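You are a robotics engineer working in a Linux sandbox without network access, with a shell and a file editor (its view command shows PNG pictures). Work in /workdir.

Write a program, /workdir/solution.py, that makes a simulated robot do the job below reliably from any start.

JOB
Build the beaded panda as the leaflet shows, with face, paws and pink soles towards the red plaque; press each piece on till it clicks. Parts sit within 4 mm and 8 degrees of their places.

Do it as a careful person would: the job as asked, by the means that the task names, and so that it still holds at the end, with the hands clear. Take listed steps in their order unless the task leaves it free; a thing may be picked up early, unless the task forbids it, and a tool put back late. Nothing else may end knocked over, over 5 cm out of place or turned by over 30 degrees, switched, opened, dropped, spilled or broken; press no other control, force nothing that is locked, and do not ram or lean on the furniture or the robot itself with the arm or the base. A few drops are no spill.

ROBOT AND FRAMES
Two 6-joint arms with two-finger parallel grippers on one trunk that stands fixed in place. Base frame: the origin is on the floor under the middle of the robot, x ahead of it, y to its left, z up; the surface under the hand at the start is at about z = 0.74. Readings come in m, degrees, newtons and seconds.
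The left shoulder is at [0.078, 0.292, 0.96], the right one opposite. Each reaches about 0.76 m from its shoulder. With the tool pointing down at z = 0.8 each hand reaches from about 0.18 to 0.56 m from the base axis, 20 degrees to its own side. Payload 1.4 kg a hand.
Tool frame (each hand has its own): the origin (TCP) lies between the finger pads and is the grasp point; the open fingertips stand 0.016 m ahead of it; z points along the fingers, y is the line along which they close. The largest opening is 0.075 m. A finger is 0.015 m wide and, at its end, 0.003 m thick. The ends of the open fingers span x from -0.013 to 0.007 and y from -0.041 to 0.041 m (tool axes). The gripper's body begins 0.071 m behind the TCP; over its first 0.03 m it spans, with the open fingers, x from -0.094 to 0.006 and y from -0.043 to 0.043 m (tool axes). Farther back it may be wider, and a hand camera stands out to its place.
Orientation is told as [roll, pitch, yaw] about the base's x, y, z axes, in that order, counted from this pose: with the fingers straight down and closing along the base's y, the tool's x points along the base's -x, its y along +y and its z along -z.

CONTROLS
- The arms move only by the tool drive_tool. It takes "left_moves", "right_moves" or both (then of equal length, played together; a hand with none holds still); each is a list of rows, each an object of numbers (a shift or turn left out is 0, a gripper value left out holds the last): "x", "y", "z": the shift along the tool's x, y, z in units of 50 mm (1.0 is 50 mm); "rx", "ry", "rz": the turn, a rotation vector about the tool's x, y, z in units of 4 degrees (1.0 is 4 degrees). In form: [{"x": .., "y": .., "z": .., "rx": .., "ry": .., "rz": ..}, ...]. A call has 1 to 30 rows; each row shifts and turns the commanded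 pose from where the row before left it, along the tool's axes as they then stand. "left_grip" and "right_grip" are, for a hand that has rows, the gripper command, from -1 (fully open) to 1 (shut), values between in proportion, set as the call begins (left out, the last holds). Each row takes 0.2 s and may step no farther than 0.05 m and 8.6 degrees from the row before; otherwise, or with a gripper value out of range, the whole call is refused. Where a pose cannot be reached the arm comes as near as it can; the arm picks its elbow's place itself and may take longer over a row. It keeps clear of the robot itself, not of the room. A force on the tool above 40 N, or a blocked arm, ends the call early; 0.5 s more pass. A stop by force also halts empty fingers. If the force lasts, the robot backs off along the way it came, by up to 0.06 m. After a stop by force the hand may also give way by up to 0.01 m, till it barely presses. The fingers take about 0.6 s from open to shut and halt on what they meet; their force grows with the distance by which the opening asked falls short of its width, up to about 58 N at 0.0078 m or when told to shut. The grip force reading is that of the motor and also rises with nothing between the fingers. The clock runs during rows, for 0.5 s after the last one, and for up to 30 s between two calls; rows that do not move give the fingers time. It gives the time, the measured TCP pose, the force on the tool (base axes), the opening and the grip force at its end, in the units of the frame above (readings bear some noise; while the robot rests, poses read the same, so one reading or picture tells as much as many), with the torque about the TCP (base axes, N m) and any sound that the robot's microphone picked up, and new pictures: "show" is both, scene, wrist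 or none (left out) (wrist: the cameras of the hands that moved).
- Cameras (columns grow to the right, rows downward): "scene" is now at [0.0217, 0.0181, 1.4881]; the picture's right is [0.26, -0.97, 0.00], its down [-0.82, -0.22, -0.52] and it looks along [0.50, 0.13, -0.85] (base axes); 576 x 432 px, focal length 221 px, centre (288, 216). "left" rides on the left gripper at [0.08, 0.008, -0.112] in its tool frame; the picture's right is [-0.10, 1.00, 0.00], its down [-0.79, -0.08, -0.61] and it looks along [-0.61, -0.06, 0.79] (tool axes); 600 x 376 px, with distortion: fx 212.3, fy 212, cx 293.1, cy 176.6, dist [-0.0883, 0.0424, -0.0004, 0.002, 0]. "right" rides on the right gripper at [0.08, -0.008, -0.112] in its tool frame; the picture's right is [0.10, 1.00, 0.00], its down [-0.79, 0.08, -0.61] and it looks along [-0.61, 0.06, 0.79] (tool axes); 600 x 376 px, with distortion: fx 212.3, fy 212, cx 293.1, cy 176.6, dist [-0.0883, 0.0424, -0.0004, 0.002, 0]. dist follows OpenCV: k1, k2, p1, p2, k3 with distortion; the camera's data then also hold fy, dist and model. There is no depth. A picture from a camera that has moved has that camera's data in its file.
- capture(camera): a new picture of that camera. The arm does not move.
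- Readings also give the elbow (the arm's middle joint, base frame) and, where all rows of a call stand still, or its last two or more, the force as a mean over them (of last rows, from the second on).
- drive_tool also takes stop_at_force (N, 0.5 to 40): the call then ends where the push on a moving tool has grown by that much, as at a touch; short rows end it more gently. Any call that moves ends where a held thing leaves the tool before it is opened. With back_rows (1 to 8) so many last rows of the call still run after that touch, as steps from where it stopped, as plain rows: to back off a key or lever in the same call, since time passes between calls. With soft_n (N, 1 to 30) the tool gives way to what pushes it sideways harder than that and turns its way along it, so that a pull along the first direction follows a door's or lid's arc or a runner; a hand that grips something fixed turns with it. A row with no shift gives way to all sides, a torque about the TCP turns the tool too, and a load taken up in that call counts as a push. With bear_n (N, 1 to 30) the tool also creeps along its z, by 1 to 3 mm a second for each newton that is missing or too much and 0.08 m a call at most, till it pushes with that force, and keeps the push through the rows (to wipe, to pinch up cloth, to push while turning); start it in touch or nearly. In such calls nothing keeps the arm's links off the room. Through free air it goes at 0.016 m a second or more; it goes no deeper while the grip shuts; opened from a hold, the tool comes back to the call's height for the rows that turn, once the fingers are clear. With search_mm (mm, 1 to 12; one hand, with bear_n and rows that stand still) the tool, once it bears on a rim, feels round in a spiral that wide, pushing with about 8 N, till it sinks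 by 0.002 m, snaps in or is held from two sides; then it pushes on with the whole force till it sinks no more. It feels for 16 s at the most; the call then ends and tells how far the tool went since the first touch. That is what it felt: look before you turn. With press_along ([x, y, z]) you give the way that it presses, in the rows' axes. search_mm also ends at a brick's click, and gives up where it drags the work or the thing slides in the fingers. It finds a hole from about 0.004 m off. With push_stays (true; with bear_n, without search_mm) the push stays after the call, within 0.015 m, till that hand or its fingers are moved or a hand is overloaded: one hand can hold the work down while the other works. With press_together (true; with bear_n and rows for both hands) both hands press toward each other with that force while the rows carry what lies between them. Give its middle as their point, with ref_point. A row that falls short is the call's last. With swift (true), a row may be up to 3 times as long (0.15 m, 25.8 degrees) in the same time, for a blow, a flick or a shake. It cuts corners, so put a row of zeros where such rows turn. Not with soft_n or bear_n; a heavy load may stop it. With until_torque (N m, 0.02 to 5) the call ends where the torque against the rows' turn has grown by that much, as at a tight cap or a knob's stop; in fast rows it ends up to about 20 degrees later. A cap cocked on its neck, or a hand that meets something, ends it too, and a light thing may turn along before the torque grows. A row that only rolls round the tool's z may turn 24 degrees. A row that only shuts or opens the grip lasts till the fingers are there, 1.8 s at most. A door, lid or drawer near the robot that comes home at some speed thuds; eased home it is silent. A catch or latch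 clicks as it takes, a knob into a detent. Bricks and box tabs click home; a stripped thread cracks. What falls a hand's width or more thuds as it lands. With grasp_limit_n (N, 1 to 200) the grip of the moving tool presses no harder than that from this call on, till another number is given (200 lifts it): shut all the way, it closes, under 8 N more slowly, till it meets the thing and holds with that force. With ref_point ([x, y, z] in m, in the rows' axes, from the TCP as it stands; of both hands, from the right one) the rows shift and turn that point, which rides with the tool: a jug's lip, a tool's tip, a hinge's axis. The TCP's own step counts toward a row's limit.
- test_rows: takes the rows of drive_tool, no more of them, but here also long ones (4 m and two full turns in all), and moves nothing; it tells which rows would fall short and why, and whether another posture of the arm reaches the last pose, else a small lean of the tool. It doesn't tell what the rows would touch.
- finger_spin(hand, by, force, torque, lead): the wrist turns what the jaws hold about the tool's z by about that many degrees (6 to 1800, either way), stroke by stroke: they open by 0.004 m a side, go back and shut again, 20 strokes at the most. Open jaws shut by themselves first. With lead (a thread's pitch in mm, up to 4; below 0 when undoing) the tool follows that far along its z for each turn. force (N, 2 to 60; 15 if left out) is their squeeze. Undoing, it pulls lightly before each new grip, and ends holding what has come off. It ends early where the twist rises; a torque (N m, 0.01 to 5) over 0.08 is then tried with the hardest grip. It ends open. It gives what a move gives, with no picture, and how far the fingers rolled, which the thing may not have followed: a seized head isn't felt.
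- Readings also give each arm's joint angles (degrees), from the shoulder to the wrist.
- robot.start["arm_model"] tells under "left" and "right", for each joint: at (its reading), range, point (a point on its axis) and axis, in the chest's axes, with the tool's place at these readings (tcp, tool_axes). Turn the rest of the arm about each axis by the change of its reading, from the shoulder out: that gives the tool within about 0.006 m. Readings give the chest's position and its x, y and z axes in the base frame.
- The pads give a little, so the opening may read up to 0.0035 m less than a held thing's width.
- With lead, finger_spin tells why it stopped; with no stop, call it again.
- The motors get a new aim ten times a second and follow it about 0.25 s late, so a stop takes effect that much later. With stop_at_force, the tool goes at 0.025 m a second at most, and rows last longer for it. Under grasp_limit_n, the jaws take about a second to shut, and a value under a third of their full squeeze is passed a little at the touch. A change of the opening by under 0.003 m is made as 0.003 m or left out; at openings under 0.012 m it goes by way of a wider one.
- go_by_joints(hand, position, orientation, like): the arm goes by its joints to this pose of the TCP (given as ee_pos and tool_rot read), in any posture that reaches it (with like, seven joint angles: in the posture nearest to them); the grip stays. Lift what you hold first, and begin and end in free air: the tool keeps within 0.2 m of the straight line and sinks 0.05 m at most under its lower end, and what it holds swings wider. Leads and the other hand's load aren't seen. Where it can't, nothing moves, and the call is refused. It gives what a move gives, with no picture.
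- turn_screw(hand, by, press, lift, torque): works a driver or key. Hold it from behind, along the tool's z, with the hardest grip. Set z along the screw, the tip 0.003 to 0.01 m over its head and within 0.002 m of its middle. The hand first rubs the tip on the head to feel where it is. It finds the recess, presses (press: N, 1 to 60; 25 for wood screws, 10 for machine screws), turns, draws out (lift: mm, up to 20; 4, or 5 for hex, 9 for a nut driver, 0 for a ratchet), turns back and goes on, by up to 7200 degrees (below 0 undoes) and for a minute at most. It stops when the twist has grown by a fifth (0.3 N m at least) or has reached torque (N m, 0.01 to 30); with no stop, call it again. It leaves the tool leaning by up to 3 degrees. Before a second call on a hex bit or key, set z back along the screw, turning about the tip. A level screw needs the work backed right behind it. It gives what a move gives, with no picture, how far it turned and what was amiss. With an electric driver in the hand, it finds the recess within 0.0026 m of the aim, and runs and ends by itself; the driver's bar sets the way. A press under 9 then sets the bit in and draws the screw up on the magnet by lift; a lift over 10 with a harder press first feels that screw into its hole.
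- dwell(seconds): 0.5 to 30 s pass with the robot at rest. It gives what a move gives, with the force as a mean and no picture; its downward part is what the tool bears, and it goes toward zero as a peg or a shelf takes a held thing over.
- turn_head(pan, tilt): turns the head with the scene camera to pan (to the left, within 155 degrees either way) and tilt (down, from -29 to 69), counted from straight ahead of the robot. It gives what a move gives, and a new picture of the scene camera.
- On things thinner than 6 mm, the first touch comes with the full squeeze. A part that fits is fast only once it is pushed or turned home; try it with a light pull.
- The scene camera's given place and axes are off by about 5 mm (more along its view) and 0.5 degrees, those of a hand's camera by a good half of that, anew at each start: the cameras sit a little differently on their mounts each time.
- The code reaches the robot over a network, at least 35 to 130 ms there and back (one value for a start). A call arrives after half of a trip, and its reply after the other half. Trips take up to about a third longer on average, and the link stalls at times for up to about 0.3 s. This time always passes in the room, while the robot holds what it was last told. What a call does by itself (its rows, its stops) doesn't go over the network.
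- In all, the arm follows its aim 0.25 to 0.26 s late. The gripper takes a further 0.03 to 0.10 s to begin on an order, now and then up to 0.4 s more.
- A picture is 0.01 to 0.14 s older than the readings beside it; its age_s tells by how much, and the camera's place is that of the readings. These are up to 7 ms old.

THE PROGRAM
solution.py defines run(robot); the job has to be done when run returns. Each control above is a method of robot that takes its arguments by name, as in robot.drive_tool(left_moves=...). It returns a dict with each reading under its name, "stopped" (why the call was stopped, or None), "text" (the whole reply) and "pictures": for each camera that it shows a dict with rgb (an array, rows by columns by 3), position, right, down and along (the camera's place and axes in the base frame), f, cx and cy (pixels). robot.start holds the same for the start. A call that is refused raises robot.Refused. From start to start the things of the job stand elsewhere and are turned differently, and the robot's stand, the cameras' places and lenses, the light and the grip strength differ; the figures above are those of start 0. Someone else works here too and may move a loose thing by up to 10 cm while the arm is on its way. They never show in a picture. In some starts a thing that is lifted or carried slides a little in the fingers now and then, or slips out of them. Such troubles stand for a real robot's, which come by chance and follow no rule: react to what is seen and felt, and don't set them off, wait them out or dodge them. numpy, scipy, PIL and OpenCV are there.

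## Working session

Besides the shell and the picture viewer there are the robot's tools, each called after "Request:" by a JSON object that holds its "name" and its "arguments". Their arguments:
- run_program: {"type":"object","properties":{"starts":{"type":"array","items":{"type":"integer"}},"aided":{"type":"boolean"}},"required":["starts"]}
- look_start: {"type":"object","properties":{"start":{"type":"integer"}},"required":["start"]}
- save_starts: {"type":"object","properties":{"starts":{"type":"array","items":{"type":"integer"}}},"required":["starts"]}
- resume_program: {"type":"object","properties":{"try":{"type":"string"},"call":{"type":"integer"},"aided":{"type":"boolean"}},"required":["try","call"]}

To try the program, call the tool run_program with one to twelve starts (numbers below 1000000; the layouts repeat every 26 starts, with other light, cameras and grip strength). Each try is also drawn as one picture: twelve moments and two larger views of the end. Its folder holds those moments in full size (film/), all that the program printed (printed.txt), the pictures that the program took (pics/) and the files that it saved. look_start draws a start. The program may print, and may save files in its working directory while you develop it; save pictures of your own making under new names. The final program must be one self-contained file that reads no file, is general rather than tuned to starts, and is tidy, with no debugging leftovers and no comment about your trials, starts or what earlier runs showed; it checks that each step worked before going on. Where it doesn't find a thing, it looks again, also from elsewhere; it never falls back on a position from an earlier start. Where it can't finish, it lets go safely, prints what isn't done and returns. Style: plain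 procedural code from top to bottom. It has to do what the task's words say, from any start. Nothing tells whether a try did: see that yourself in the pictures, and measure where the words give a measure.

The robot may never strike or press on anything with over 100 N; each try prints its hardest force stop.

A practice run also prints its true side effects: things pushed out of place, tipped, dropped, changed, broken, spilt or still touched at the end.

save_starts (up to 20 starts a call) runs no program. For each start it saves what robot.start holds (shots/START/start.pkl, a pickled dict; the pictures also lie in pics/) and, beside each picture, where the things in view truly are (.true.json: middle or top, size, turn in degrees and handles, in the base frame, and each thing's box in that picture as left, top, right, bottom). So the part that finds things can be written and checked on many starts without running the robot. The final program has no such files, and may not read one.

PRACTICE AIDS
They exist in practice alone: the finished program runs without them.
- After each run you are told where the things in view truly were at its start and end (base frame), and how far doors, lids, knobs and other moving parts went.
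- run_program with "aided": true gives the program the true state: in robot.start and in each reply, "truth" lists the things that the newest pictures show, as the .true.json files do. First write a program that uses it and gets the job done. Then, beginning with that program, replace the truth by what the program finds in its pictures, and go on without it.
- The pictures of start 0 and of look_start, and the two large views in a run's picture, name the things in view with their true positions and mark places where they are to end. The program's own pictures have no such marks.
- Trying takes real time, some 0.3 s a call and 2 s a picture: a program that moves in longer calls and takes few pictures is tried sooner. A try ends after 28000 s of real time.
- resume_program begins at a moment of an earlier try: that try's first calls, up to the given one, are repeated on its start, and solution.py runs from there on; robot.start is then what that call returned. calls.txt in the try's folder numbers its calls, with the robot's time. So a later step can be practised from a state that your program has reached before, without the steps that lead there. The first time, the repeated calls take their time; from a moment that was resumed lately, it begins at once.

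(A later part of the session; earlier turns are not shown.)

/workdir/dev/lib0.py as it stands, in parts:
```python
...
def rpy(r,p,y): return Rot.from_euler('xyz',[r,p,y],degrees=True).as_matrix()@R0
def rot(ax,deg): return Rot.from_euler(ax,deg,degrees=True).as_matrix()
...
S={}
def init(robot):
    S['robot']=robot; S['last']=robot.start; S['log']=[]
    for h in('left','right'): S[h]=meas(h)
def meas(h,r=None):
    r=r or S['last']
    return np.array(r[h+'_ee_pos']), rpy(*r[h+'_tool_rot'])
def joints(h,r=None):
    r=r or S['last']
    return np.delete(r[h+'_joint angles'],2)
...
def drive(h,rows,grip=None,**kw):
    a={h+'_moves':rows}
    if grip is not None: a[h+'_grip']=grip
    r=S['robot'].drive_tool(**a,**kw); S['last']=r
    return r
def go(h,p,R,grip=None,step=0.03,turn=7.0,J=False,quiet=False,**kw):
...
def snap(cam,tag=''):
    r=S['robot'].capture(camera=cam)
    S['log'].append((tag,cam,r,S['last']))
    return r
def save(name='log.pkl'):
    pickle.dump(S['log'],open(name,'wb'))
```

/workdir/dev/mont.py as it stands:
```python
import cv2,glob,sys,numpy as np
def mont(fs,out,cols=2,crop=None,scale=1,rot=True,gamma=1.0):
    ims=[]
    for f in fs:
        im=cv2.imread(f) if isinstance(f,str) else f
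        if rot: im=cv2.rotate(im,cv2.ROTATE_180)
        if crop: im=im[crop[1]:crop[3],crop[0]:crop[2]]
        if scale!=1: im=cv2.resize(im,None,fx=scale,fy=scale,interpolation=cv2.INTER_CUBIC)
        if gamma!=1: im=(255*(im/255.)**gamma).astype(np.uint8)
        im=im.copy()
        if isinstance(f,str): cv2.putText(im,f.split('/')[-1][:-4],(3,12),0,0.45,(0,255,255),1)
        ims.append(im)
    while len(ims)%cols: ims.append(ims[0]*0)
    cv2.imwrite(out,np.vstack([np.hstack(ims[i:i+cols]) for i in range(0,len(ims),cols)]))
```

View /tmp/m.png

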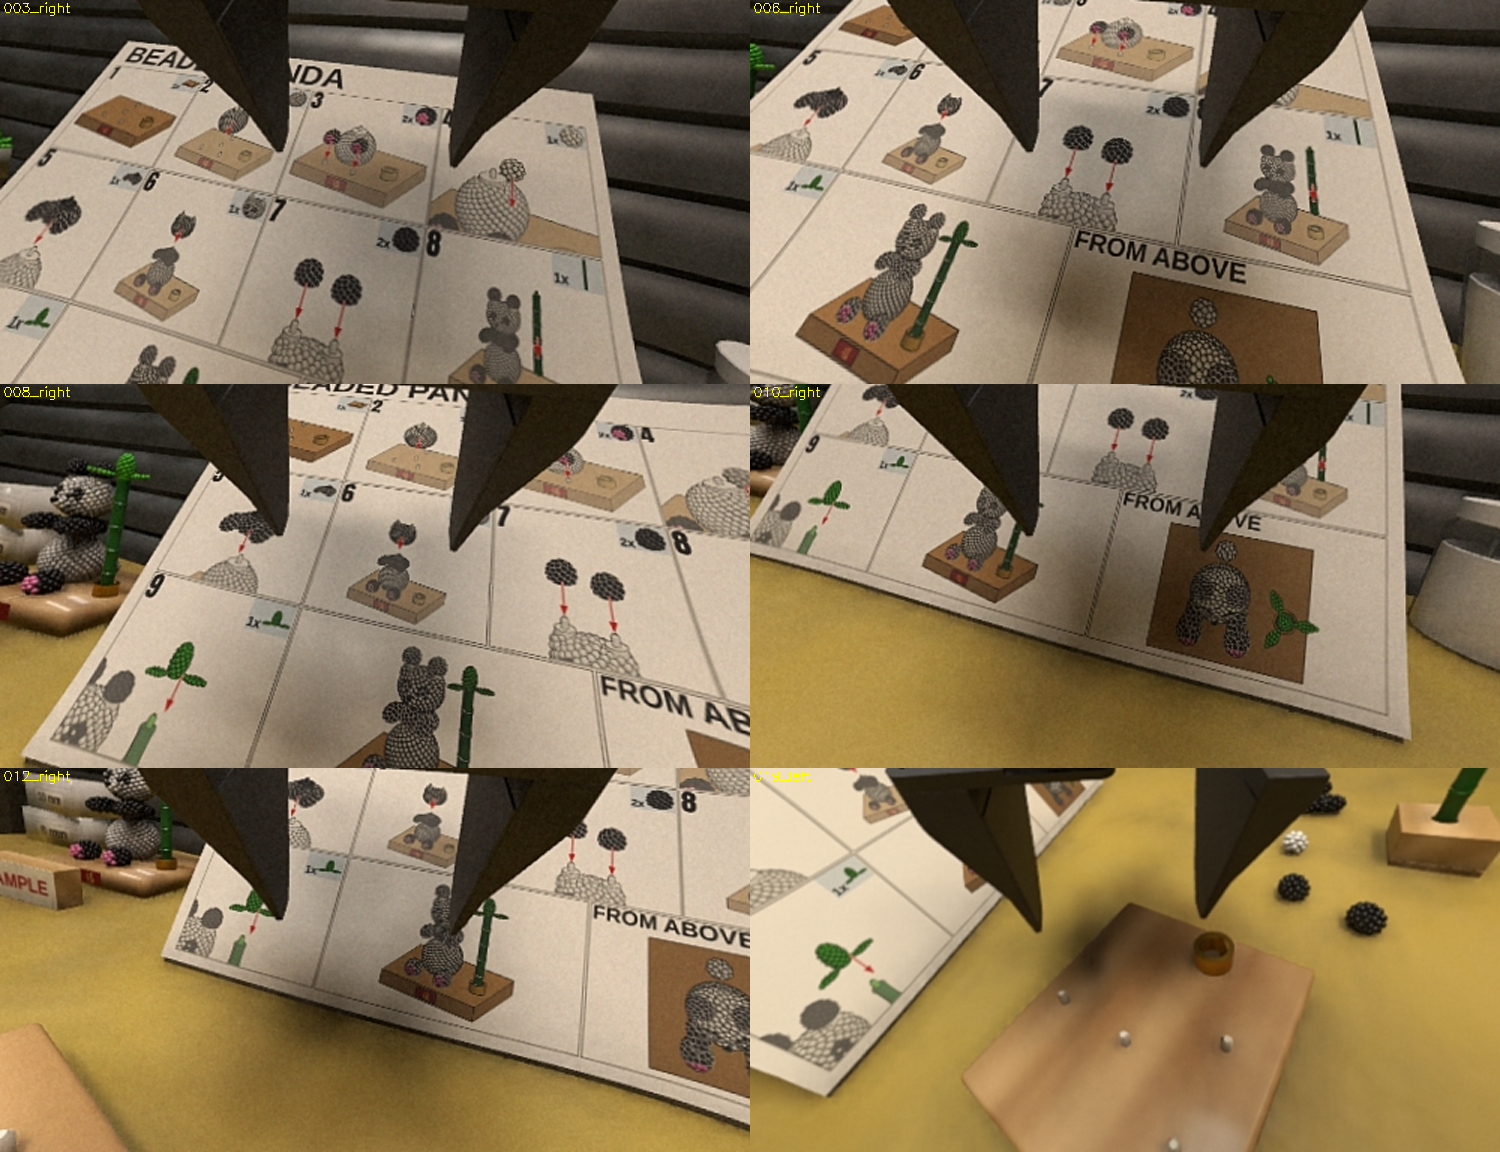

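View /tmp/m2.png

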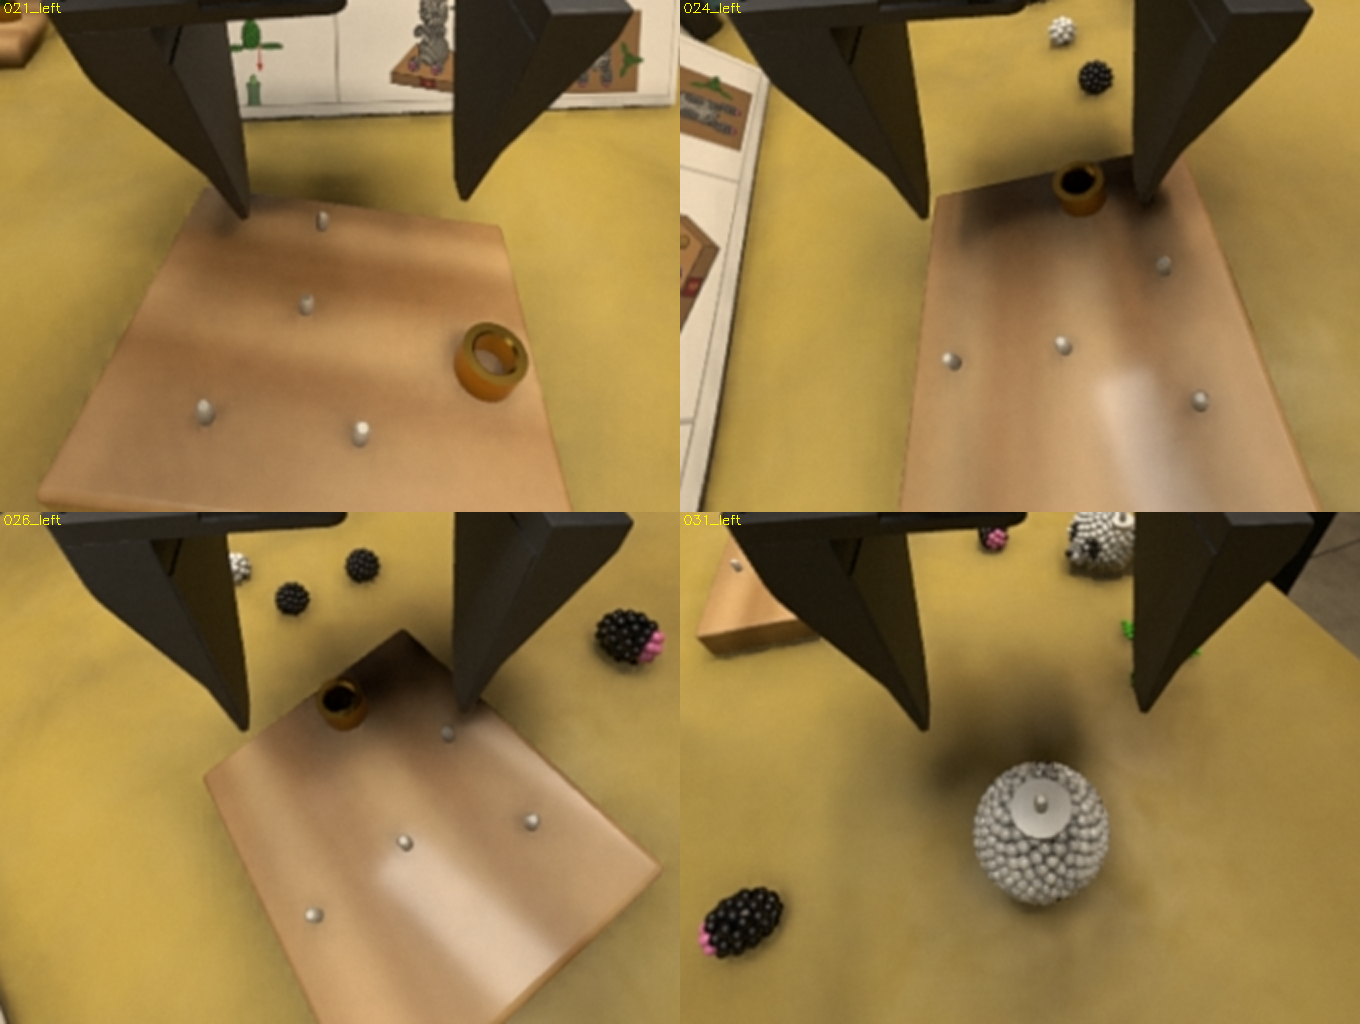

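View /tmp/m3.png

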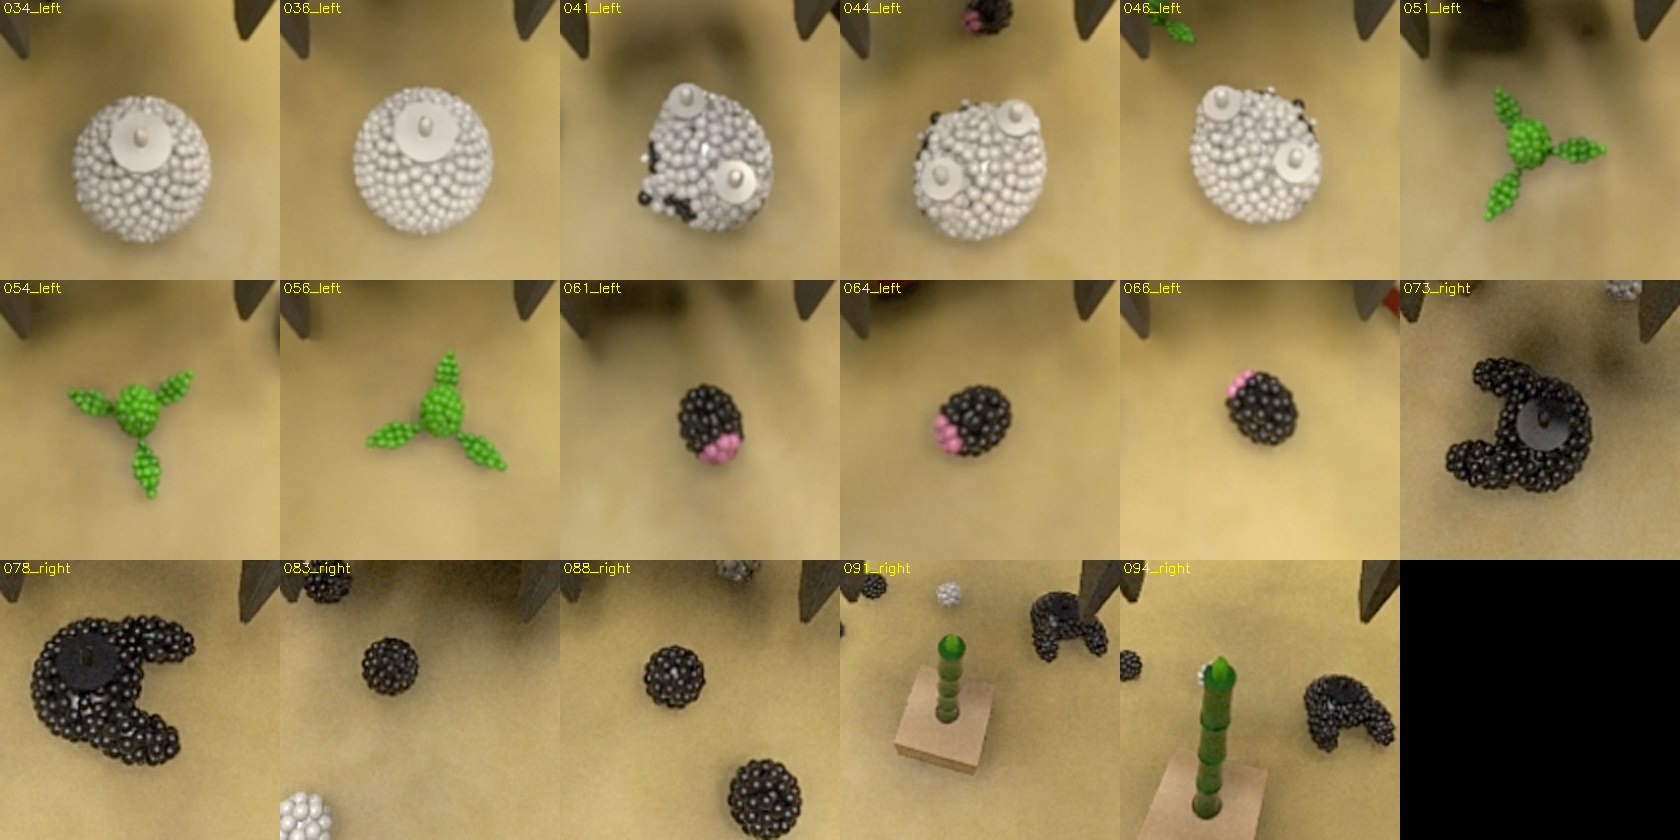

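View /workdir/runs/006_start1/film.png

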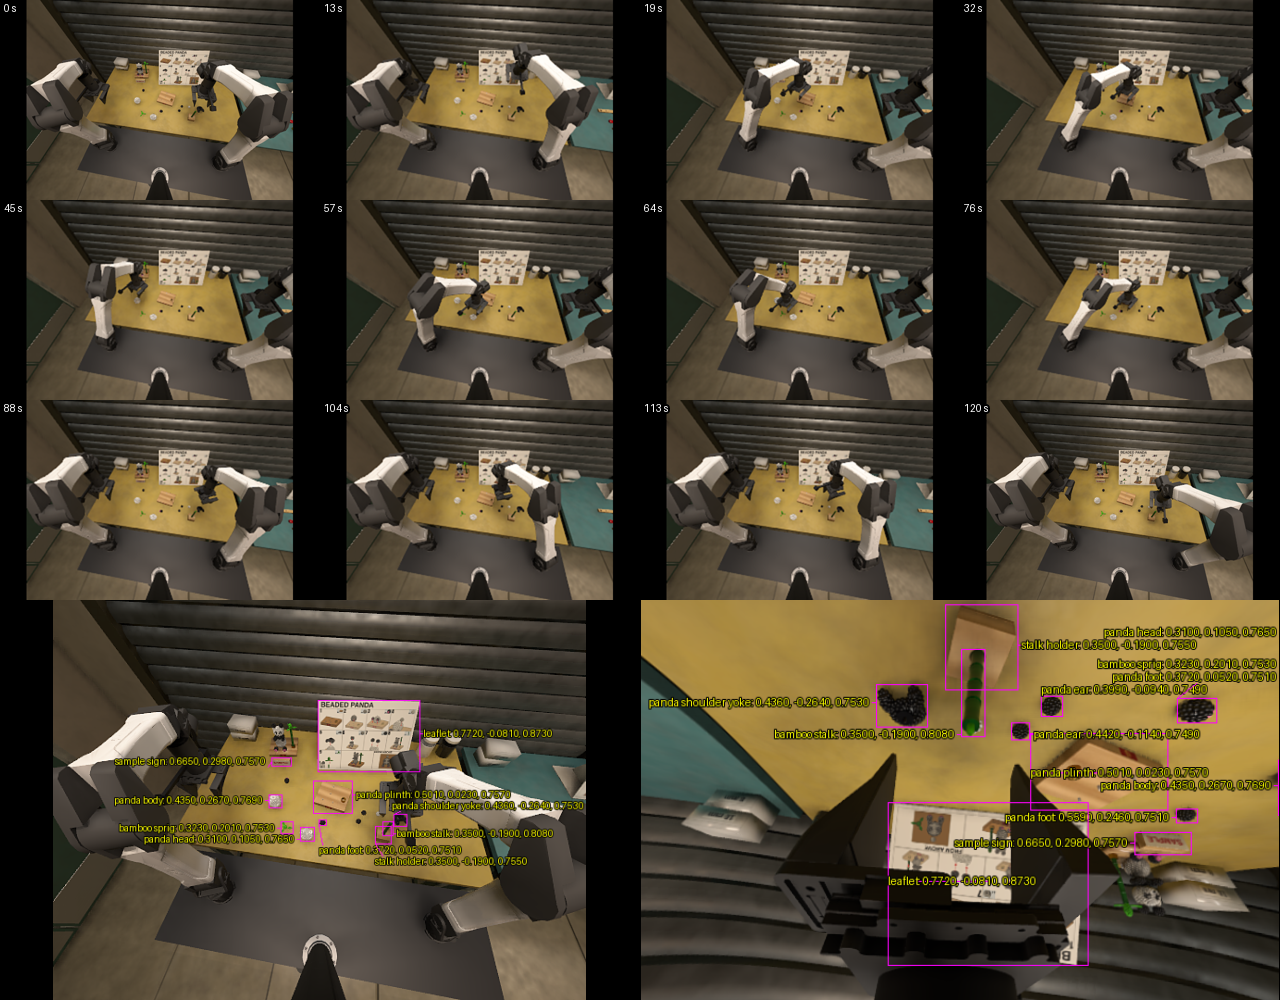

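```bash
cd /workdir; cat > dev/vis0.py <<'EOF'
from scipy.optimize import least_squares
from scipy.ndimage import map_coordinates
def T_(R=np.eye(3),p=(0,0,0)):
    T=np.eye(4);T[:3,:3]=R;T[:3,3]=p;return T
def inv(T): return T_(T[:3,:3].T,-T[:3,:3].T@T[:3,3])
def ap(T,P): return np.asarray(P)@T[:3,:3].T+T[:3,3]
def dT(x): return T_(Rot.from_rotvec(x[3:6]).as_matrix(),x[:3])
def camT(P):
    R=Rot.from_matrix(np.array([P['right'],P['down'],P['along']]).T).as_matrix()
    return T_(R,P['position'])
def proj(P,X):
    X=np.asarray(X); x=X[...,0]/X[...,2];y=X[...,1]/X[...,2]
    k1,k2,p1,p2,k3=P.get('dist',np.zeros(5)); r=x*x+y*y; s=1+k1*r+k2*r*r+k3*r**3
    return np.stack([P['f']*(x*s+2*p1*x*y+p2*(r+2*x*x))+P['cx'],P.get('fy',P['f'])*(y*s+p1*(r+2*y*y)+2*p2*x*y)+P['cy']],-1)
def rays(P,uv):
    K=np.array([[P['f'],0,P['cx']],[0,P.get('fy',P['f']),P['cy']],[0,0,1]])
    xy=cv2.undistortPointsIter(np.asarray(uv,float).reshape(-1,1,2),K,np.array(P.get('dist',np.zeros(5))),None,None,(3,30,1e-9))[:,0]
    d=np.c_[xy,np.ones(len(xy))]; return d/np.linalg.norm(d,axis=1,keepdims=True)
EOF
cat > /tmp/t.py <<'EOF'
exec(open('dev/lib0.py').read()); exec(open('dev/vis0.py').read())
L=pickle.load(open('runs/006_start1/log.pkl','rb'))
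def px(u,v,ox,oy,sc,cx,cy): return np.array([599-((u-ox+.5)/sc-.5+cx),375-((v-oy+.5)/sc-.5+cy)])
obs={5:dict(BR=(1132,903),FR=(1313,971),BL=(962,1078),tail=(1063,996),body=(1125,1039),fR=(1226,1043),fL=(1174,1145),sock=(1214,946)),
6:dict(BL=(205,187),BR=(500,227),FL=(39,496),tail=(322,218),body=(307,304),fL=(205,411),fR=(361,432),sock=(495,350)),
7:dict(BR=(938,197),tail=(951,360),body=(1063,345),fR=(1163,264),fL=(1200,400),sock=(1078,179)),
8:dict(BR=(204,777),FR=(404,629),FL=(661,866),tail=(314,915),body=(405,843),fR=(448,733),fL=(532,821),sock=(341,696))}
off={5:(750,768,1.5,60,120),6:(0,0,2,130,120),7:(680,0,2,130,120),8:(0,512,2,130,120)}
names=['tail','body','fL','fR','sock']
Tp=T_(rot('z',-102),[0.501,0.023,0.74])
def pts(x):
    D=dict(BL=[-.07,.06,.02],BR=[.07,.06,.02],FL=[-.07,-.06,.02],FR=[.07,-.06,.02])
    for i,n in enumerate(names): D[n]=[x[2*i],x[2*i+1],x[10] if n!='sock' else x[11]]
    return D
def res(x):
    D=pts(x);r=[]
    for j,k in enumerate(obs):
        P=L[k][2]['pictures']['left']; T=inv(camT(P)@dT(x[12+6*j:18+6*j]))@Tp
        for n,uv in obs[k].items(): r+=list(proj(P,ap(T,D[n]))-px(*uv,*off[k]))
    return np.array(r)
x=np.r_[0,.05,0,0,-.02,-.04,.02,-.04,.05,0,.024,.034,np.zeros(24)]
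s=least_squares(res,x);print(s.fun.std());print(pts(np.round(s.x,4)))
for j,k in enumerate(obs):
    P=L[k][2]['pictures']['left'];l=L[k][3]
    Tt=camT(P)@dT(s.x[12+6*j:18+6*j]); E=Tt@inv(camT(P))
    print((Tt[:3,3]-P['position'])*1000,Rot.from_matrix(E[:3,:3]).as_rotvec(degrees=True),(ap(E,l['left_ee_pos'])-l['left_ee_pos'])*1000,joints('left',l))
EOF
python3 /tmp/t.py
```

```text
0.3611328450008351
{'BL': [-0.07, 0.06, 0.02], 'BR': [0.07, 0.06, 0.02], 'FL': [-0.07, -0.06, 0.02], 'FR': [0.07, -0.06, 0.02], 'tail': [np.float64(-0.0122), np.float64(0.044), np.float64(0.0261)], 'body': [np.float64(-0.0124), np.float64(0.002), np.float64(0.0261)], 'fL': [np.float64(-0.0347), np.float64(-0.0375), np.float64(0.0261)], 'fR': [np.float64(0.01), np.float64(-0.0376), np.float64(0.0261)], 'sock': [np.float64(0.0497), np.float64(-0.0129), np.float64(0.0359)]}
[-5.4869  2.2359  4.2564] [-0.264  -2.0524 -0.3723] [-2.9113  1.4468  6.7803] [ 35.5  71.9  28.   64.8  91.  -24.3]
[-7.5316 -0.8899  1.5017] [ 0.436  -1.6085 -0.5114] [-5.2409 -1.1498  4.2727] [28.1 70.6 32.9 61.7 89.  28. ]
[-6.1722  1.3491  5.7122] [ 0.2309 -2.6571 -0.0889] [-1.5739  1.7537  5.5646] [ 39.8  58.6  57.7  49.3  92.  -60.2]
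[-2.2423  0.0495  9.0138] [ 0.2119 -1.4937 -0.2845] [0.3605 0.6192 7.9612] [ 40.8  49.4  76.1  39.9  92.2 -89.3]
```

```bash
cd /workdir; cat > /tmp/e1.py <<'EOF'
def thing(name,near=None,r=None):
    T=[t for t in (r or S['last'])['truth'] if name in t['name']]
    if near is not None: T.sort(key=lambda t:np.linalg.norm(np.array(t['centre'][:2])-near[:2]))
    return T[0] if T else None
def run(robot):
    init(robot)
    go('right',[0.35,-0.20,1.02],rpy(70,0,0),J=True)
    for name,near,yaw,dz in (('body',None,0,0.0),('head',None,-4,0.0),('yoke',None,-69,0.0),('foot',[0.26,0.058],-18,0.003),('ear',[0.486,0.29],0,0.003),('sprig',None,-20,0.008)):
        t=thing(name,near,robot.start); c=np.array(t['centre'])
        print(t)
        if name=='foot': yaw=-108
        if name=='yoke': yaw=-69+90
        h='left'
        R=rpy(0,0,yaw)
        go(h,[c[0],c[1],0.90],R,grip=-1,J=True)
        go(h,c+[0,0,dz+0.003],R); snap(h,name+'_pre')
        r=drive(h,[{}]*3,grip=1); print(r['left_grip_width'],r['left_grip_force']); r=snap(h,name+'_grip'); print(thing(name,c,r))
        go(h,[c[0],c[1],0.92],R); r=snap(h,name+'_up'); print(thing(name,c,r))
        go(h,[0.35,0.12,1.02],rpy(-80,0,0),J=True)
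        go('right',[0.40,-0.01,1.02],rpy(80,0,0),J=True)
        go(h,[0.35,0.0,1.02],rpy(-80,0,0)); snap('right',name+'_under')
        go(h,[0.35,0.02,1.02],rpy(-80,0,0))
        go(h,[0.34,0.02,1.02],rpy(0,0,-60),J=True);snap('right',name+'_side')
        go(h,[0.34,0.02,1.02],rpy(0,0,-130),J=True);snap('right',name+'_side')
        go('right',[0.35,-0.20,1.02],rpy(70,0,0),J=True)
        go(h,[c[0],c[1],0.92],R,J=True)
        go(h,c+[0,0,dz+0.003],R)
        drive(h,[{}]*3,grip=-1)
        go(h,[c[0],c[1],0.90],R)
    save()
EOF
cat dev/lib0.py /tmp/e1.py > solution.py
```

```text
(no output)
```

Request:
{"name": "run_program", "arguments": {"starts": [20], "aided": true}}

```text
start 20: the program ran to its end; ended at 151 s after 115 calls; force stops 0; side effects: none; picture: runs/007_start20/film.png
truly, at the start (base frame, m): panda plinth middle [0.379, 0.159, 0.757], turned 170.0 degrees; panda body middle [0.406, 0.297, 0.769], turned -123.0 degrees; panda shoulder yoke middle [0.226, 0.197, 0.753], turned -69.0 degrees; panda head middle [0.25, 0.282, 0.765], turned -4.0 degrees; panda ear middle [0.486, 0.29, 0.749], turned 155.0 degrees; panda foot middle [0.26, 0.058, 0.751], turned 162.0 degrees; panda ear middle [0.507, -0.061, 0.749], turned -26.0 degrees; panda foot middle [0.521, 0.069, 0.751], turned -149.0 degrees; panda tail middle [0.494, 0.231, 0.749], turned 167.0 degrees; bamboo stalk middle [0.463, -0.154, 0.808], turned -107.0 degrees; bamboo sprig middle [0.381, -0.005, 0.753], turned 74.0 degrees; stalk holder middle [0.463, -0.154, 0.755], turned -107.0 degrees; sample sign middle [0.615, 0.398, 0.757], turned -84.0 degrees; leaflet middle [0.677, 0.041, 0.873], turned -87.0 degrees
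truly, at the end (base frame, m): panda plinth middle [0.379, 0.159, 0.757], turned 170.0 degrees; panda body middle [0.405, 0.295, 0.769], turned -123.0 degrees; panda shoulder yoke middle [0.228, 0.194, 0.753], turned -68.0 degrees; panda head middle [0.252, 0.282, 0.765], turned -4.0 degrees; panda ear middle [0.487, 0.288, 0.749], turned 155.0 degrees; panda foot middle [0.253, 0.06, 0.751], turned 159.0 degrees; panda ear middle [0.507, -0.061, 0.749], turned -26.0 degrees; panda foot middle [0.521, 0.069, 0.751], turned -149.0 degrees; panda tail middle [0.494, 0.231, 0.749], turned 167.0 degrees; bamboo stalk middle [0.463, -0.154, 0.808], turned -107.0 degrees; bamboo sprig middle [0.382, -0.008, 0.753], turned 75.0 degrees; stalk holder middle [0.463, -0.154, 0.755], turned -107.0 degrees; leaflet middle [0.677, 0.041, 0.873], turned -87.0 degrees
': 1, 'foot_top_z': [0.895, 0.914]}
go left [0.35 0.12 1.02] err mm [ 3.7  1.9 -0.3] deg [ 0.1 -0.5  0.3] F [1.3, 1.1, -0.2] 
go right [ 0.4  -0.01  1.02] err mm [ 1.3 -1.6 -3.8] deg [-0.3  0.3 -0.4] F [-0.1, -0.4, -0.4] 
go left [0.35 0.   1.02] err mm [-1.8  2.  -0.1] deg [ 0.1  0.1 -0.1] F [-2.0, 1.2, 0.5] 
go left [0.35 0.02 1.02] err mm [ 1.  -0.5 -0.2] deg [ 0.  -0.1  0.1] F [0.2, -0.4, 0.5] 
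UNREACHABLE left [0.34 0.02 1.02] None
UNREACHABLE left [0.34 0.02 1.02] [ 51.2565  32.6204  53.1411  94.2385  90.     -78.7435]
go right [ 0.35 -0.2   1.02] err mm [-1.2 -0.8  0. ] deg [ 0.2 -0.1 -0.2] F [-0.7, 0.7, -0.2] 
go left [0.486 0.29  0.92 ] err mm [ 0.6 -0.8  0.7] deg [-0.3  0.  -0.1] F [-3.1, 0.9, 0.5] 
go left [0.486 0.29  0.755] err mm [ 1.4 -0.6  2.1] deg [-0.2 -0.2 -0.2] F [0.6, -0.8, 1.5] 
go left [0.486 0.29  0.9  ] err mm [-1.1 -0.8 -4.6] deg [ 0.   0.6 -0.1] F [3.0, -0.4, -0.2] 
{'name': 'bamboo sprig', 'centre': [0.381, -0.005, 0.753], 'size': [0.045, 0.051, 0.026], 'yaw': 74.0, 'tilt': 0, 'foot_top_z': [0.74, 0.766]}
go left [ 0.381 -0.005  0.9  ] err mm [1.9 0.2 0.4] deg [-0.2 -0.  -0.2] F [2.2, -1.5, 0.3] 
go left [ 0.381 -0.005  0.764] err mm [ 1.5 -0.9  2.4] deg [-0.2 -0.  -0.1] F [-1.0, 0.4, 0.3] 
0.0156 55.9
{'name': 'bamboo sprig', 'centre': [0.38, -0.009, 0.753], 'size': [0.045, 0.051, 0.026], 'yaw': 75.0, 'tilt': 0, 'foot_top_z': [0.74, 0.766]}
go left [ 0.381 -0.005  0.92 ] err mm [ 0.4 -0.7 -5.8] deg [ 0.2  0.3 -0.2] F [-0.7, 0.3, -0.5] 
{'name': 'bamboo sprig', 'centre': [0.381, -0.009, 0.904], 'size': [0.045, 0.051, 0.026], 'yaw': 75.0, 'tilt': 0, 'foot_top_z': [0.891, 0.917]}
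go left [0.35 0.12 1.02] err mm [ 2.9  0.  -0.9] deg [0.3 0.1 0.1] F [1.8, 0.7, -0.2] 
go right [ 0.4  -0.01  1.02] err mm [ 0.7  0.  -1.6] deg [-0.2  0.  -0.1] F [0.3, -0.2, 0.0] 
go left [0.35 0.   1.02] err mm [-2.1  1.7  1.4] deg [ 0.1 -0.  -0.3] F [-1.1, 0.7, 1.0] 
go left [0.35 0.02 1.02] err mm [0.4 0.1 0.7] deg [ 0.1 -0.2 -0.1] F [1.7, -0.3, -0.1] 
UNREACHABLE left [0.34 0.02 1.02] None
UNREACHABLE left [0.34 0.02 1.02] [ 51.2565  32.6204  53.1411  94.2385  90.     -78.7435]
go right [ 0.35 -0.2   1.02] err mm [-1.1  0.6 -1. ] deg [0.1 0.5 0.2] F [1.2, -0.8, -1.1] 
go left [ 0.381 -0.005  0.92 ] err mm [2.4 0.4 3.7] deg [-0.5 -0.2 -0.1] F [-1.8, 0.8, -0.2] 
go left [ 0.381 -0.005  0.764] err mm [ 0.9 -0.6  2.3] deg [-0.3 -0.2 -0.1] F [-0.1, 0.5, 0.4] 
go left [ 0.381 -0.005  0.9  ] err mm [ 0.7  1.8 -5.5] deg [ 0.4  0.4 -0.1] F [1.2, -0.4, -0.3]
```

```bash
cd /workdir; grep -v "^go\|UNREA" runs/007_start20/printed.txt | sed "s/'size': [^y]*//" | cut -c1-150; cd dev; python3 -c "
from mont import *
import pickle
L=pickle.load(open('../runs/007_start20/log.pkl','rb'))
def ims(sfx): return [r['pictures'][c]['rgb'][:,:,::-1] for t,c,r,l in L if t.endswith(sfx)]
mont(ims('_under'),'/tmp/m.png',crop=(210,200,410,376),scale=2.5,cols=3,gamma=0.6)
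mont(ims('_up'),'/tmp/m2.png',cols=3,crop=(210,110,410,286),scale=2.5,gamma=0.7)
"
```

```text
{'name': 'panda body', 'centre': [0.406, 0.297, 0.769], yaw': -123.0, 'tilt': 0, 'foot_top_z': [0.74, 0.798]}
0.0525 55.7
{'name': 'panda body', 'centre': [0.406, 0.296, 0.769], yaw': -123.0, 'tilt': 0, 'foot_top_z': [0.74, 0.799]}
{'name': 'panda body', 'centre': [0.405, 0.296, 0.912], yaw': -123.0, 'tilt': 1, 'foot_top_z': [0.883, 0.942]}
{'name': 'panda head', 'centre': [0.25, 0.282, 0.765], yaw': -4.0, 'tilt': 0, 'foot_top_z': [0.74, 0.79]}
0.0515 56.2
{'name': 'panda head', 'centre': [0.25, 0.282, 0.765], yaw': -4.0, 'tilt': 0, 'foot_top_z': [0.74, 0.79]}
{'name': 'panda head', 'centre': [0.249, 0.283, 0.915], yaw': -4.0, 'tilt': 0, 'foot_top_z': [0.889, 0.94]}
{'name': 'panda shoulder yoke', 'centre': [0.226, 0.197, 0.753], yaw': -69.0, 'tilt': 0, 'foot_top_z': [0.74, 0.767]}
0.0538 55.6
{'name': 'panda shoulder yoke', 'centre': [0.228, 0.195, 0.754], yaw': -68.0, 'tilt': 1, 'foot_top_z': [0.74, 0.767]}
{'name': 'panda shoulder yoke', 'centre': [0.227, 0.195, 0.914], yaw': -68.0, 'tilt': 1, 'foot_top_z': [0.9, 0.927]}
{'name': 'panda foot', 'centre': [0.26, 0.058, 0.751], yaw': 162.0, 'tilt': 0, 'foot_top_z': [0.74, 0.762]}
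0.0205 55.7
{'name': 'panda foot', 'centre': [0.254, 0.06, 0.751], yaw': 158.0, 'tilt': 0, 'foot_top_z': [0.74, 0.762]}
{'name': 'panda foot', 'centre': [0.253, 0.061, 0.91], yaw': 158.0, 'tilt': 0, 'foot_top_z': [0.899, 0.921]}
{'name': 'panda ear', 'centre': [0.486, 0.29, 0.749], yaw': 155.0, 'tilt': 0, 'foot_top_z': [0.74, 0.758]}
0.02 55.7
{'name': 'panda ear', 'centre': [0.486, 0.289, 0.749], yaw': 155.0, 'tilt': 1, 'foot_top_z': [0.74, 0.758]}
{'name': 'panda ear', 'centre': [0.483, 0.289, 0.905], yaw': 155.0, 'tilt': 1, 'foot_top_z': [0.895, 0.914]}
{'name': 'bamboo sprig', 'centre': [0.381, -0.005, 0.753], yaw': 74.0, 'tilt': 0, 'foot_top_z': [0.74, 0.766]}
0.0156 55.9
{'name': 'bamboo sprig', 'centre': [0.38, -0.009, 0.753], yaw': 75.0, 'tilt': 0, 'foot_top_z': [0.74, 0.766]}
{'name': 'bamboo sprig', 'centre': [0.381, -0.009, 0.904], yaw': 75.0, 'tilt': 0, 'foot_top_z': [0.891, 0.917]}
```

View /tmp/m.png

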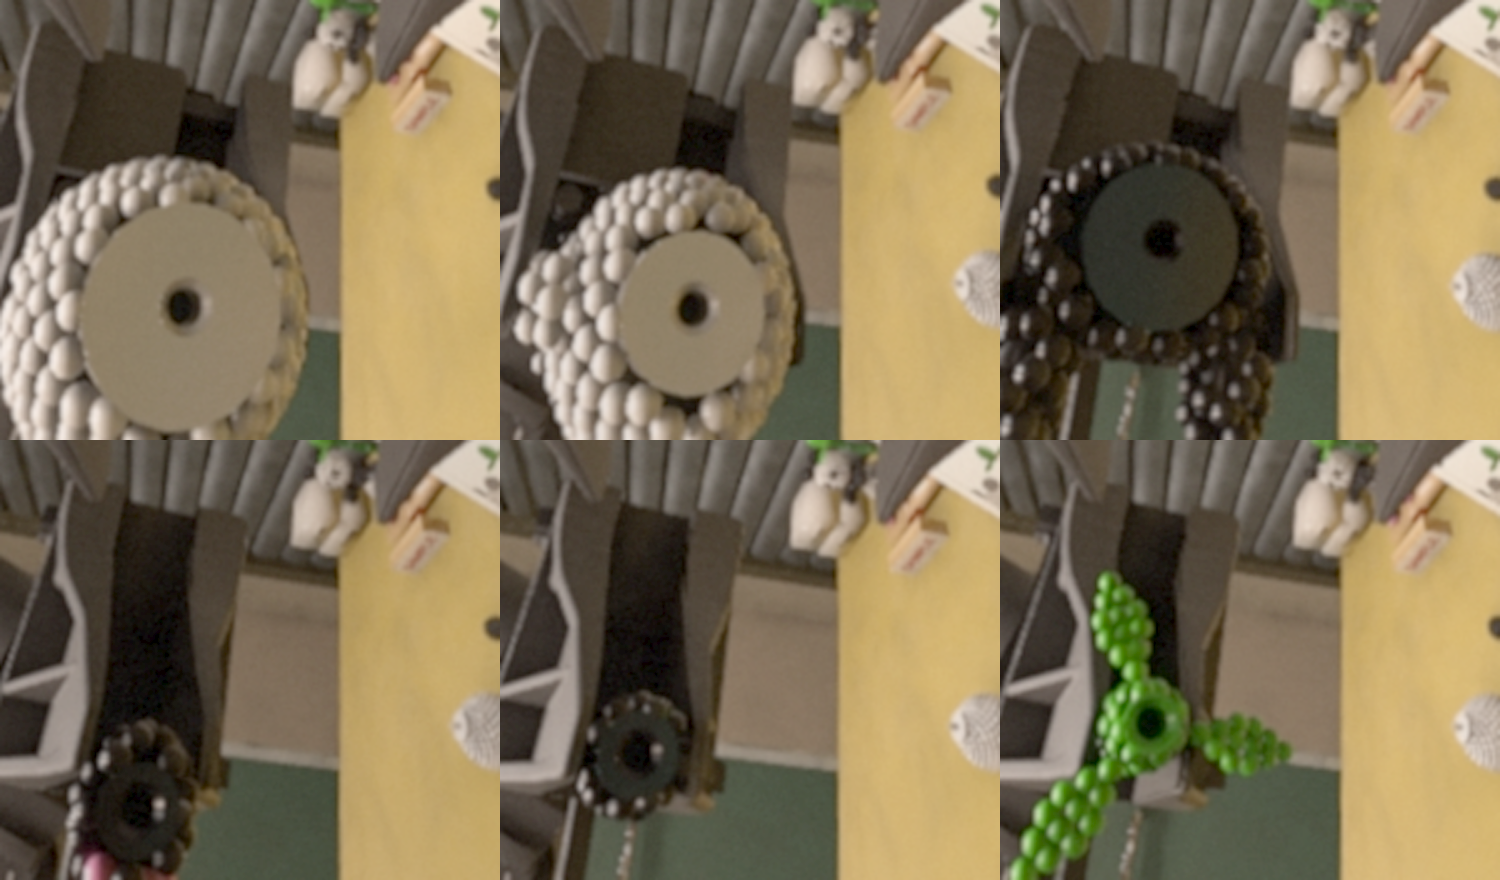

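View /tmp/m2.png

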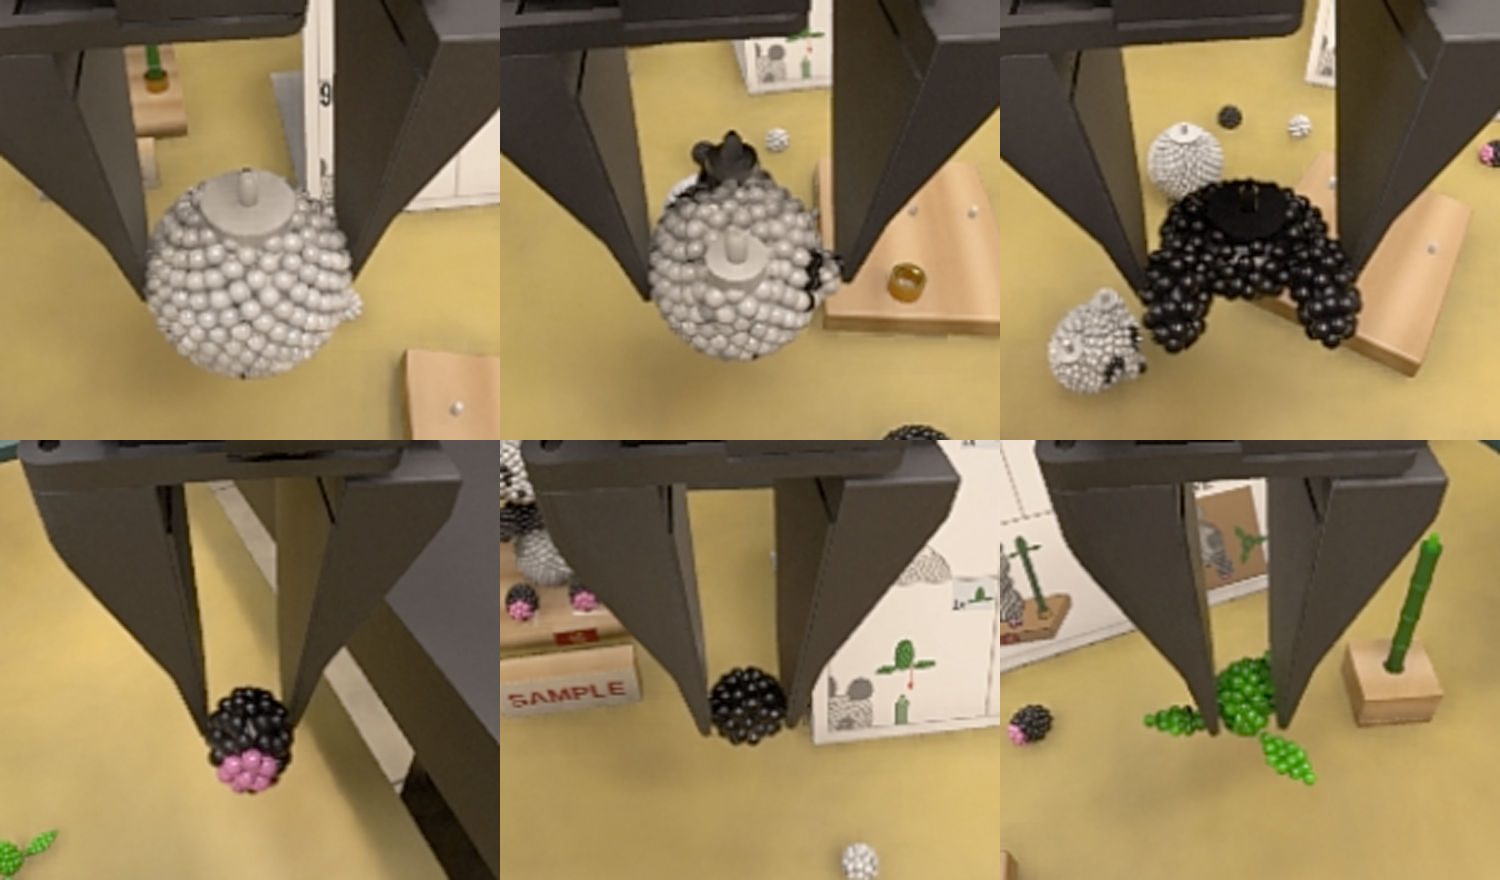

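```bash
cd /workdir; cat >> dev/lib0.py <<'EOF'
def thing(name,near=None,r=None):
    T=[t for t in (r or S['last'])['truth'] if name in t['name']]
    if near is not None: T.sort(key=lambda t:np.linalg.norm(np.array(t['centre'][:2])-near[:2]))
    return T[0] if T else None
def extra(r,h='left'):
    return [l for l in r['text'].split('\n') if not any(l.startswith(k) for k in ('left_','right_','chest','head','left joints','right joints'))],r[h+'_ee_pos'],r[h+'_tool_rot'],r[h+'_ft_force']
def brief(t): return (t['centre'],t['yaw'],t['tilt'],t['foot_top_z']) if t else None
EOF
cat > /tmp/e1.py <<'EOF'
def run(robot):
    init(robot)
    h='left'
    pl=thing('plinth'); Tp=lambda x,y: np.array(pl['centre'])+rot('z',pl['yaw'])@[x,y,0]
    for name,near,peg,dz,top,offs in (('body',None,(-0.0122,0.002),0,0.029,(0.005,0.0035,0.002,0)),('foot',[0.26,0.058],(-0.034,-0.038),0.004,0.011,(0.004,0.002,0))):
        t=thing(name,near,robot.start); c=np.array(t['centre'])
        R=rpy(0,0,-100 if name=='foot' else -20)
        go(h,[c[0],c[1],0.90],R,grip=-1,J=True)
        go(h,c+[0,0,dz+0.002],R)
        drive(h,[{}]*3,grip=1)
        go(h,[c[0],c[1],0.88],R)
        g=Tp(*peg); p=np.array([g[0],g[1],0.88]); go(h,p,R)
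        p[2]=0.762+top+dz+0.018; go(h,p,R)
        for off in offs:
            for i in range(3):
                t=thing(name,g,snap(h)); e=g+[off,0,0]-t['centre']; e[2]=0
                print(brief(t),e)
                if np.linalg.norm(e)<0.0008: break
                p=p+e; go(h,p,R)
            r=go(h,p-[0,0,0.022],R,stop_at_force=6,step=0.005); print(extra(r)); print('touch',off,brief(thing(name,g,snap(h))))
            r=drive(h,[{}]*10,bear_n=15); print(extra(r)); r=snap(h); print('bear',off,brief(thing(name,g,r)),brief(thing('plinth',g,r)))
            if 'click' in S['last']['text']: break
            S[h]=meas(h); go(h,p,R)
        S[h]=meas(h)
        r=drive(h,[{}]*3,grip=-0.8 if name=='body' else 0); print(extra(r))
        go(h,S[h][0]+[0,0,0.08],R); r=snap(h); print('end',brief(thing(name,g,r)),brief(thing('plinth',g,r)))
    save()
EOF
cat dev/lib0.py /tmp/e1.py > solution.py
```

```text
(no output)
```

Request:
{"name": "run_program", "arguments": {"starts": [20], "aided": true}}

```text
start 20: the program crashed; ended at 53 s after 62 calls; force stops 0; side effects: none; picture: runs/008_start20/film.png
truly, at the start (base frame, m): panda plinth middle [0.379, 0.159, 0.757], turned 170.0 degrees; panda body middle [0.406, 0.297, 0.769], turned -123.0 degrees; panda shoulder yoke middle [0.226, 0.197, 0.753], turned -69.0 degrees; panda head middle [0.25, 0.282, 0.765], turned -4.0 degrees; panda ear middle [0.486, 0.29, 0.749], turned 155.0 degrees; panda foot middle [0.26, 0.058, 0.751], turned 162.0 degrees; panda ear middle [0.507, -0.061, 0.749], turned -26.0 degrees; panda foot middle [0.521, 0.069, 0.751], turned -149.0 degrees; panda tail middle [0.494, 0.231, 0.749], turned 167.0 degrees; bamboo stalk middle [0.463, -0.154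, 0.808], turned -107.0 degrees; bamboo sprig middle [0.381, -0.005, 0.753], turned 74.0 degrees; stalk holder middle [0.463, -0.154, 0.755], turned -107.0 degrees; sample sign middle [0.615, 0.398, 0.757], turned -84.0 degrees; leaflet middle [0.677, 0.041, 0.873], turned -87.0 degrees
truly, at the end (base frame, m): panda plinth middle [0.378, 0.159, 0.757], turned 170.0 degrees; panda body middle [0.389, 0.155, 0.791], turned -122.0 degrees; panda shoulder yoke middle [0.226, 0.197, 0.753], turned -69.0 degrees; panda head middle [0.25, 0.282, 0.765], turned -4.0 degrees; panda ear middle [0.486, 0.29, 0.749], turned 155.0 degrees; panda foot middle [0.24, 0.071, 0.751], turned 143.0 degrees; panda ear middle [0.507, -0.061, 0.749], turned -26.0 degrees; panda foot middle [0.521, 0.069, 0.751], turned -149.0 degrees; panda tail middle [0.494, 0.231, 0.749], turned 167.0 degrees; bamboo stalk middle [0.463, -0.154, 0.808], turned -107.0 degrees; bamboo sprig middle [0.381, -0.005, 0.753], turned 74.0 degrees; sample sign middle [0.615, 0.398, 0.757], turned -84.0 degrees; stalk holder middle [0.463, -0.154, 0.755], turned -107.0 degrees; sample figure middle [0.721, 0.405, 0.822], turned -82.0 degrees
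 -123.0, 5, [0.769, 0.832])
(['clock: 36.7'], [0.3969, 0.1606, 0.8004], [1.5, -5.1, -20.3], [-1.1, 1.1, 14.0])
bear 0 ([0.394, 0.156, 0.799], -123.0, 5, [0.767, 0.831]) ([0.379, 0.159, 0.757], 170.0, 0, [0.74, 0.774])
go left [0.3705 0.1619 0.809 ] err mm [ 18.5  -2.7 -11.3] deg [-0.7 -4.  -0.3] F [1.7, 1.4, 4.1] 
(['clock: 38.9'], [0.376, 0.1602, 0.7872], [-0.2, -1.1, -19.8], [-2.3, 0.6, 0.5])
go left [0.389  0.1592 0.8777] err mm [-13.3   0.3 -17.2] deg [0.6 4.6 0.4] F [0.0, 0.2, -0.3] 
end ([0.39, 0.155, 0.792], -122.0, 0, [0.763, 0.822]) ([0.378, 0.159, 0.757], 170.0, 0, [0.74, 0.774])
go left [0.26  0.058 0.9  ] err mm [-9.  -0.9 -4.8] deg [0.4 4.2 0.3] F [1.2, -0.6, -0.2] 
go left [0.26  0.058 0.757] err mm [-18.2  -0.1  -0.9] deg [0.3 3.9 0.3] F [-0.6, -0.1, 3.9] 
go left [0.26  0.058 0.88 ] err mm [-12.5  -0.1  -6.7] deg [0.6 4.2 0.5] F [0.3, 0.0, -0.8] 
go left [0.4191 0.1905 0.88  ] err mm [-12.3   0.1 -14.8] deg [0.2 3.9 0.6] F [-1.0, 0.9, -0.2] 
go left [0.4191 0.1905 0.795 ] err mm [-13.3   2.6   5.6] deg [0.9 2.8 0.7] F [-2.1, 0.1, 9.8] 
([0.521, 0.069, 0.751], -149.0, 0, [0.74, 0.762]) [-0.0979  0.1215  0.    ]
go left [0.3212 0.312  0.795 ] err mm [-18.2   0.4  -7.8] deg [0.7 4.  0.4] F [1.4, -0.1, -1.7] 
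([0.521, 0.069, 0.751], -149.0, 0, [0.74, 0.762]) [-0.0979  0.1215  0.    ]
UNREACHABLE left [0.2232 0.4336 0.795 ] [ -30.1063   -1.6577  153.8065   27.8512   90.     -130.1063]
([0.521, 0.069, 0.751], -149.0, 0, [0.74, 0.762]) [-0.0979  0.1215  0.    ]
UNREACHABLE left [0.1253 0.5551 0.795 ] [ -74.7601    6.5577  145.041    28.4013   90.     -174.7601]
UNREACHABLE left [0.1253 0.5551 0.773 ] [ -74.7601   11.572   146.6815   21.7465   90.     -174.7601]
Traceback (most recent call last):
  File "solution.py", line 112, in run
    r=go(h,p-[0,0,0.022],R,stop_at_force=6,step=0.005); print(extra(r)); print('touch',off,brief(thing(name,g,snap(h))))
                                                              ~~~~~^^^
  File "solution.py", line 91, in extra
    return [l for l in r['text'].split('\n') if not any(l.startswith(k) for k in ('left_','right_','chest','head','left joints','right joints'))],r[h+'_ee_pos'],r[h+'_tool_rot'],r[h+'_ft_force']
                       ~^^^^^^^^
TypeError: 'NoneType' object is not subscriptable
```

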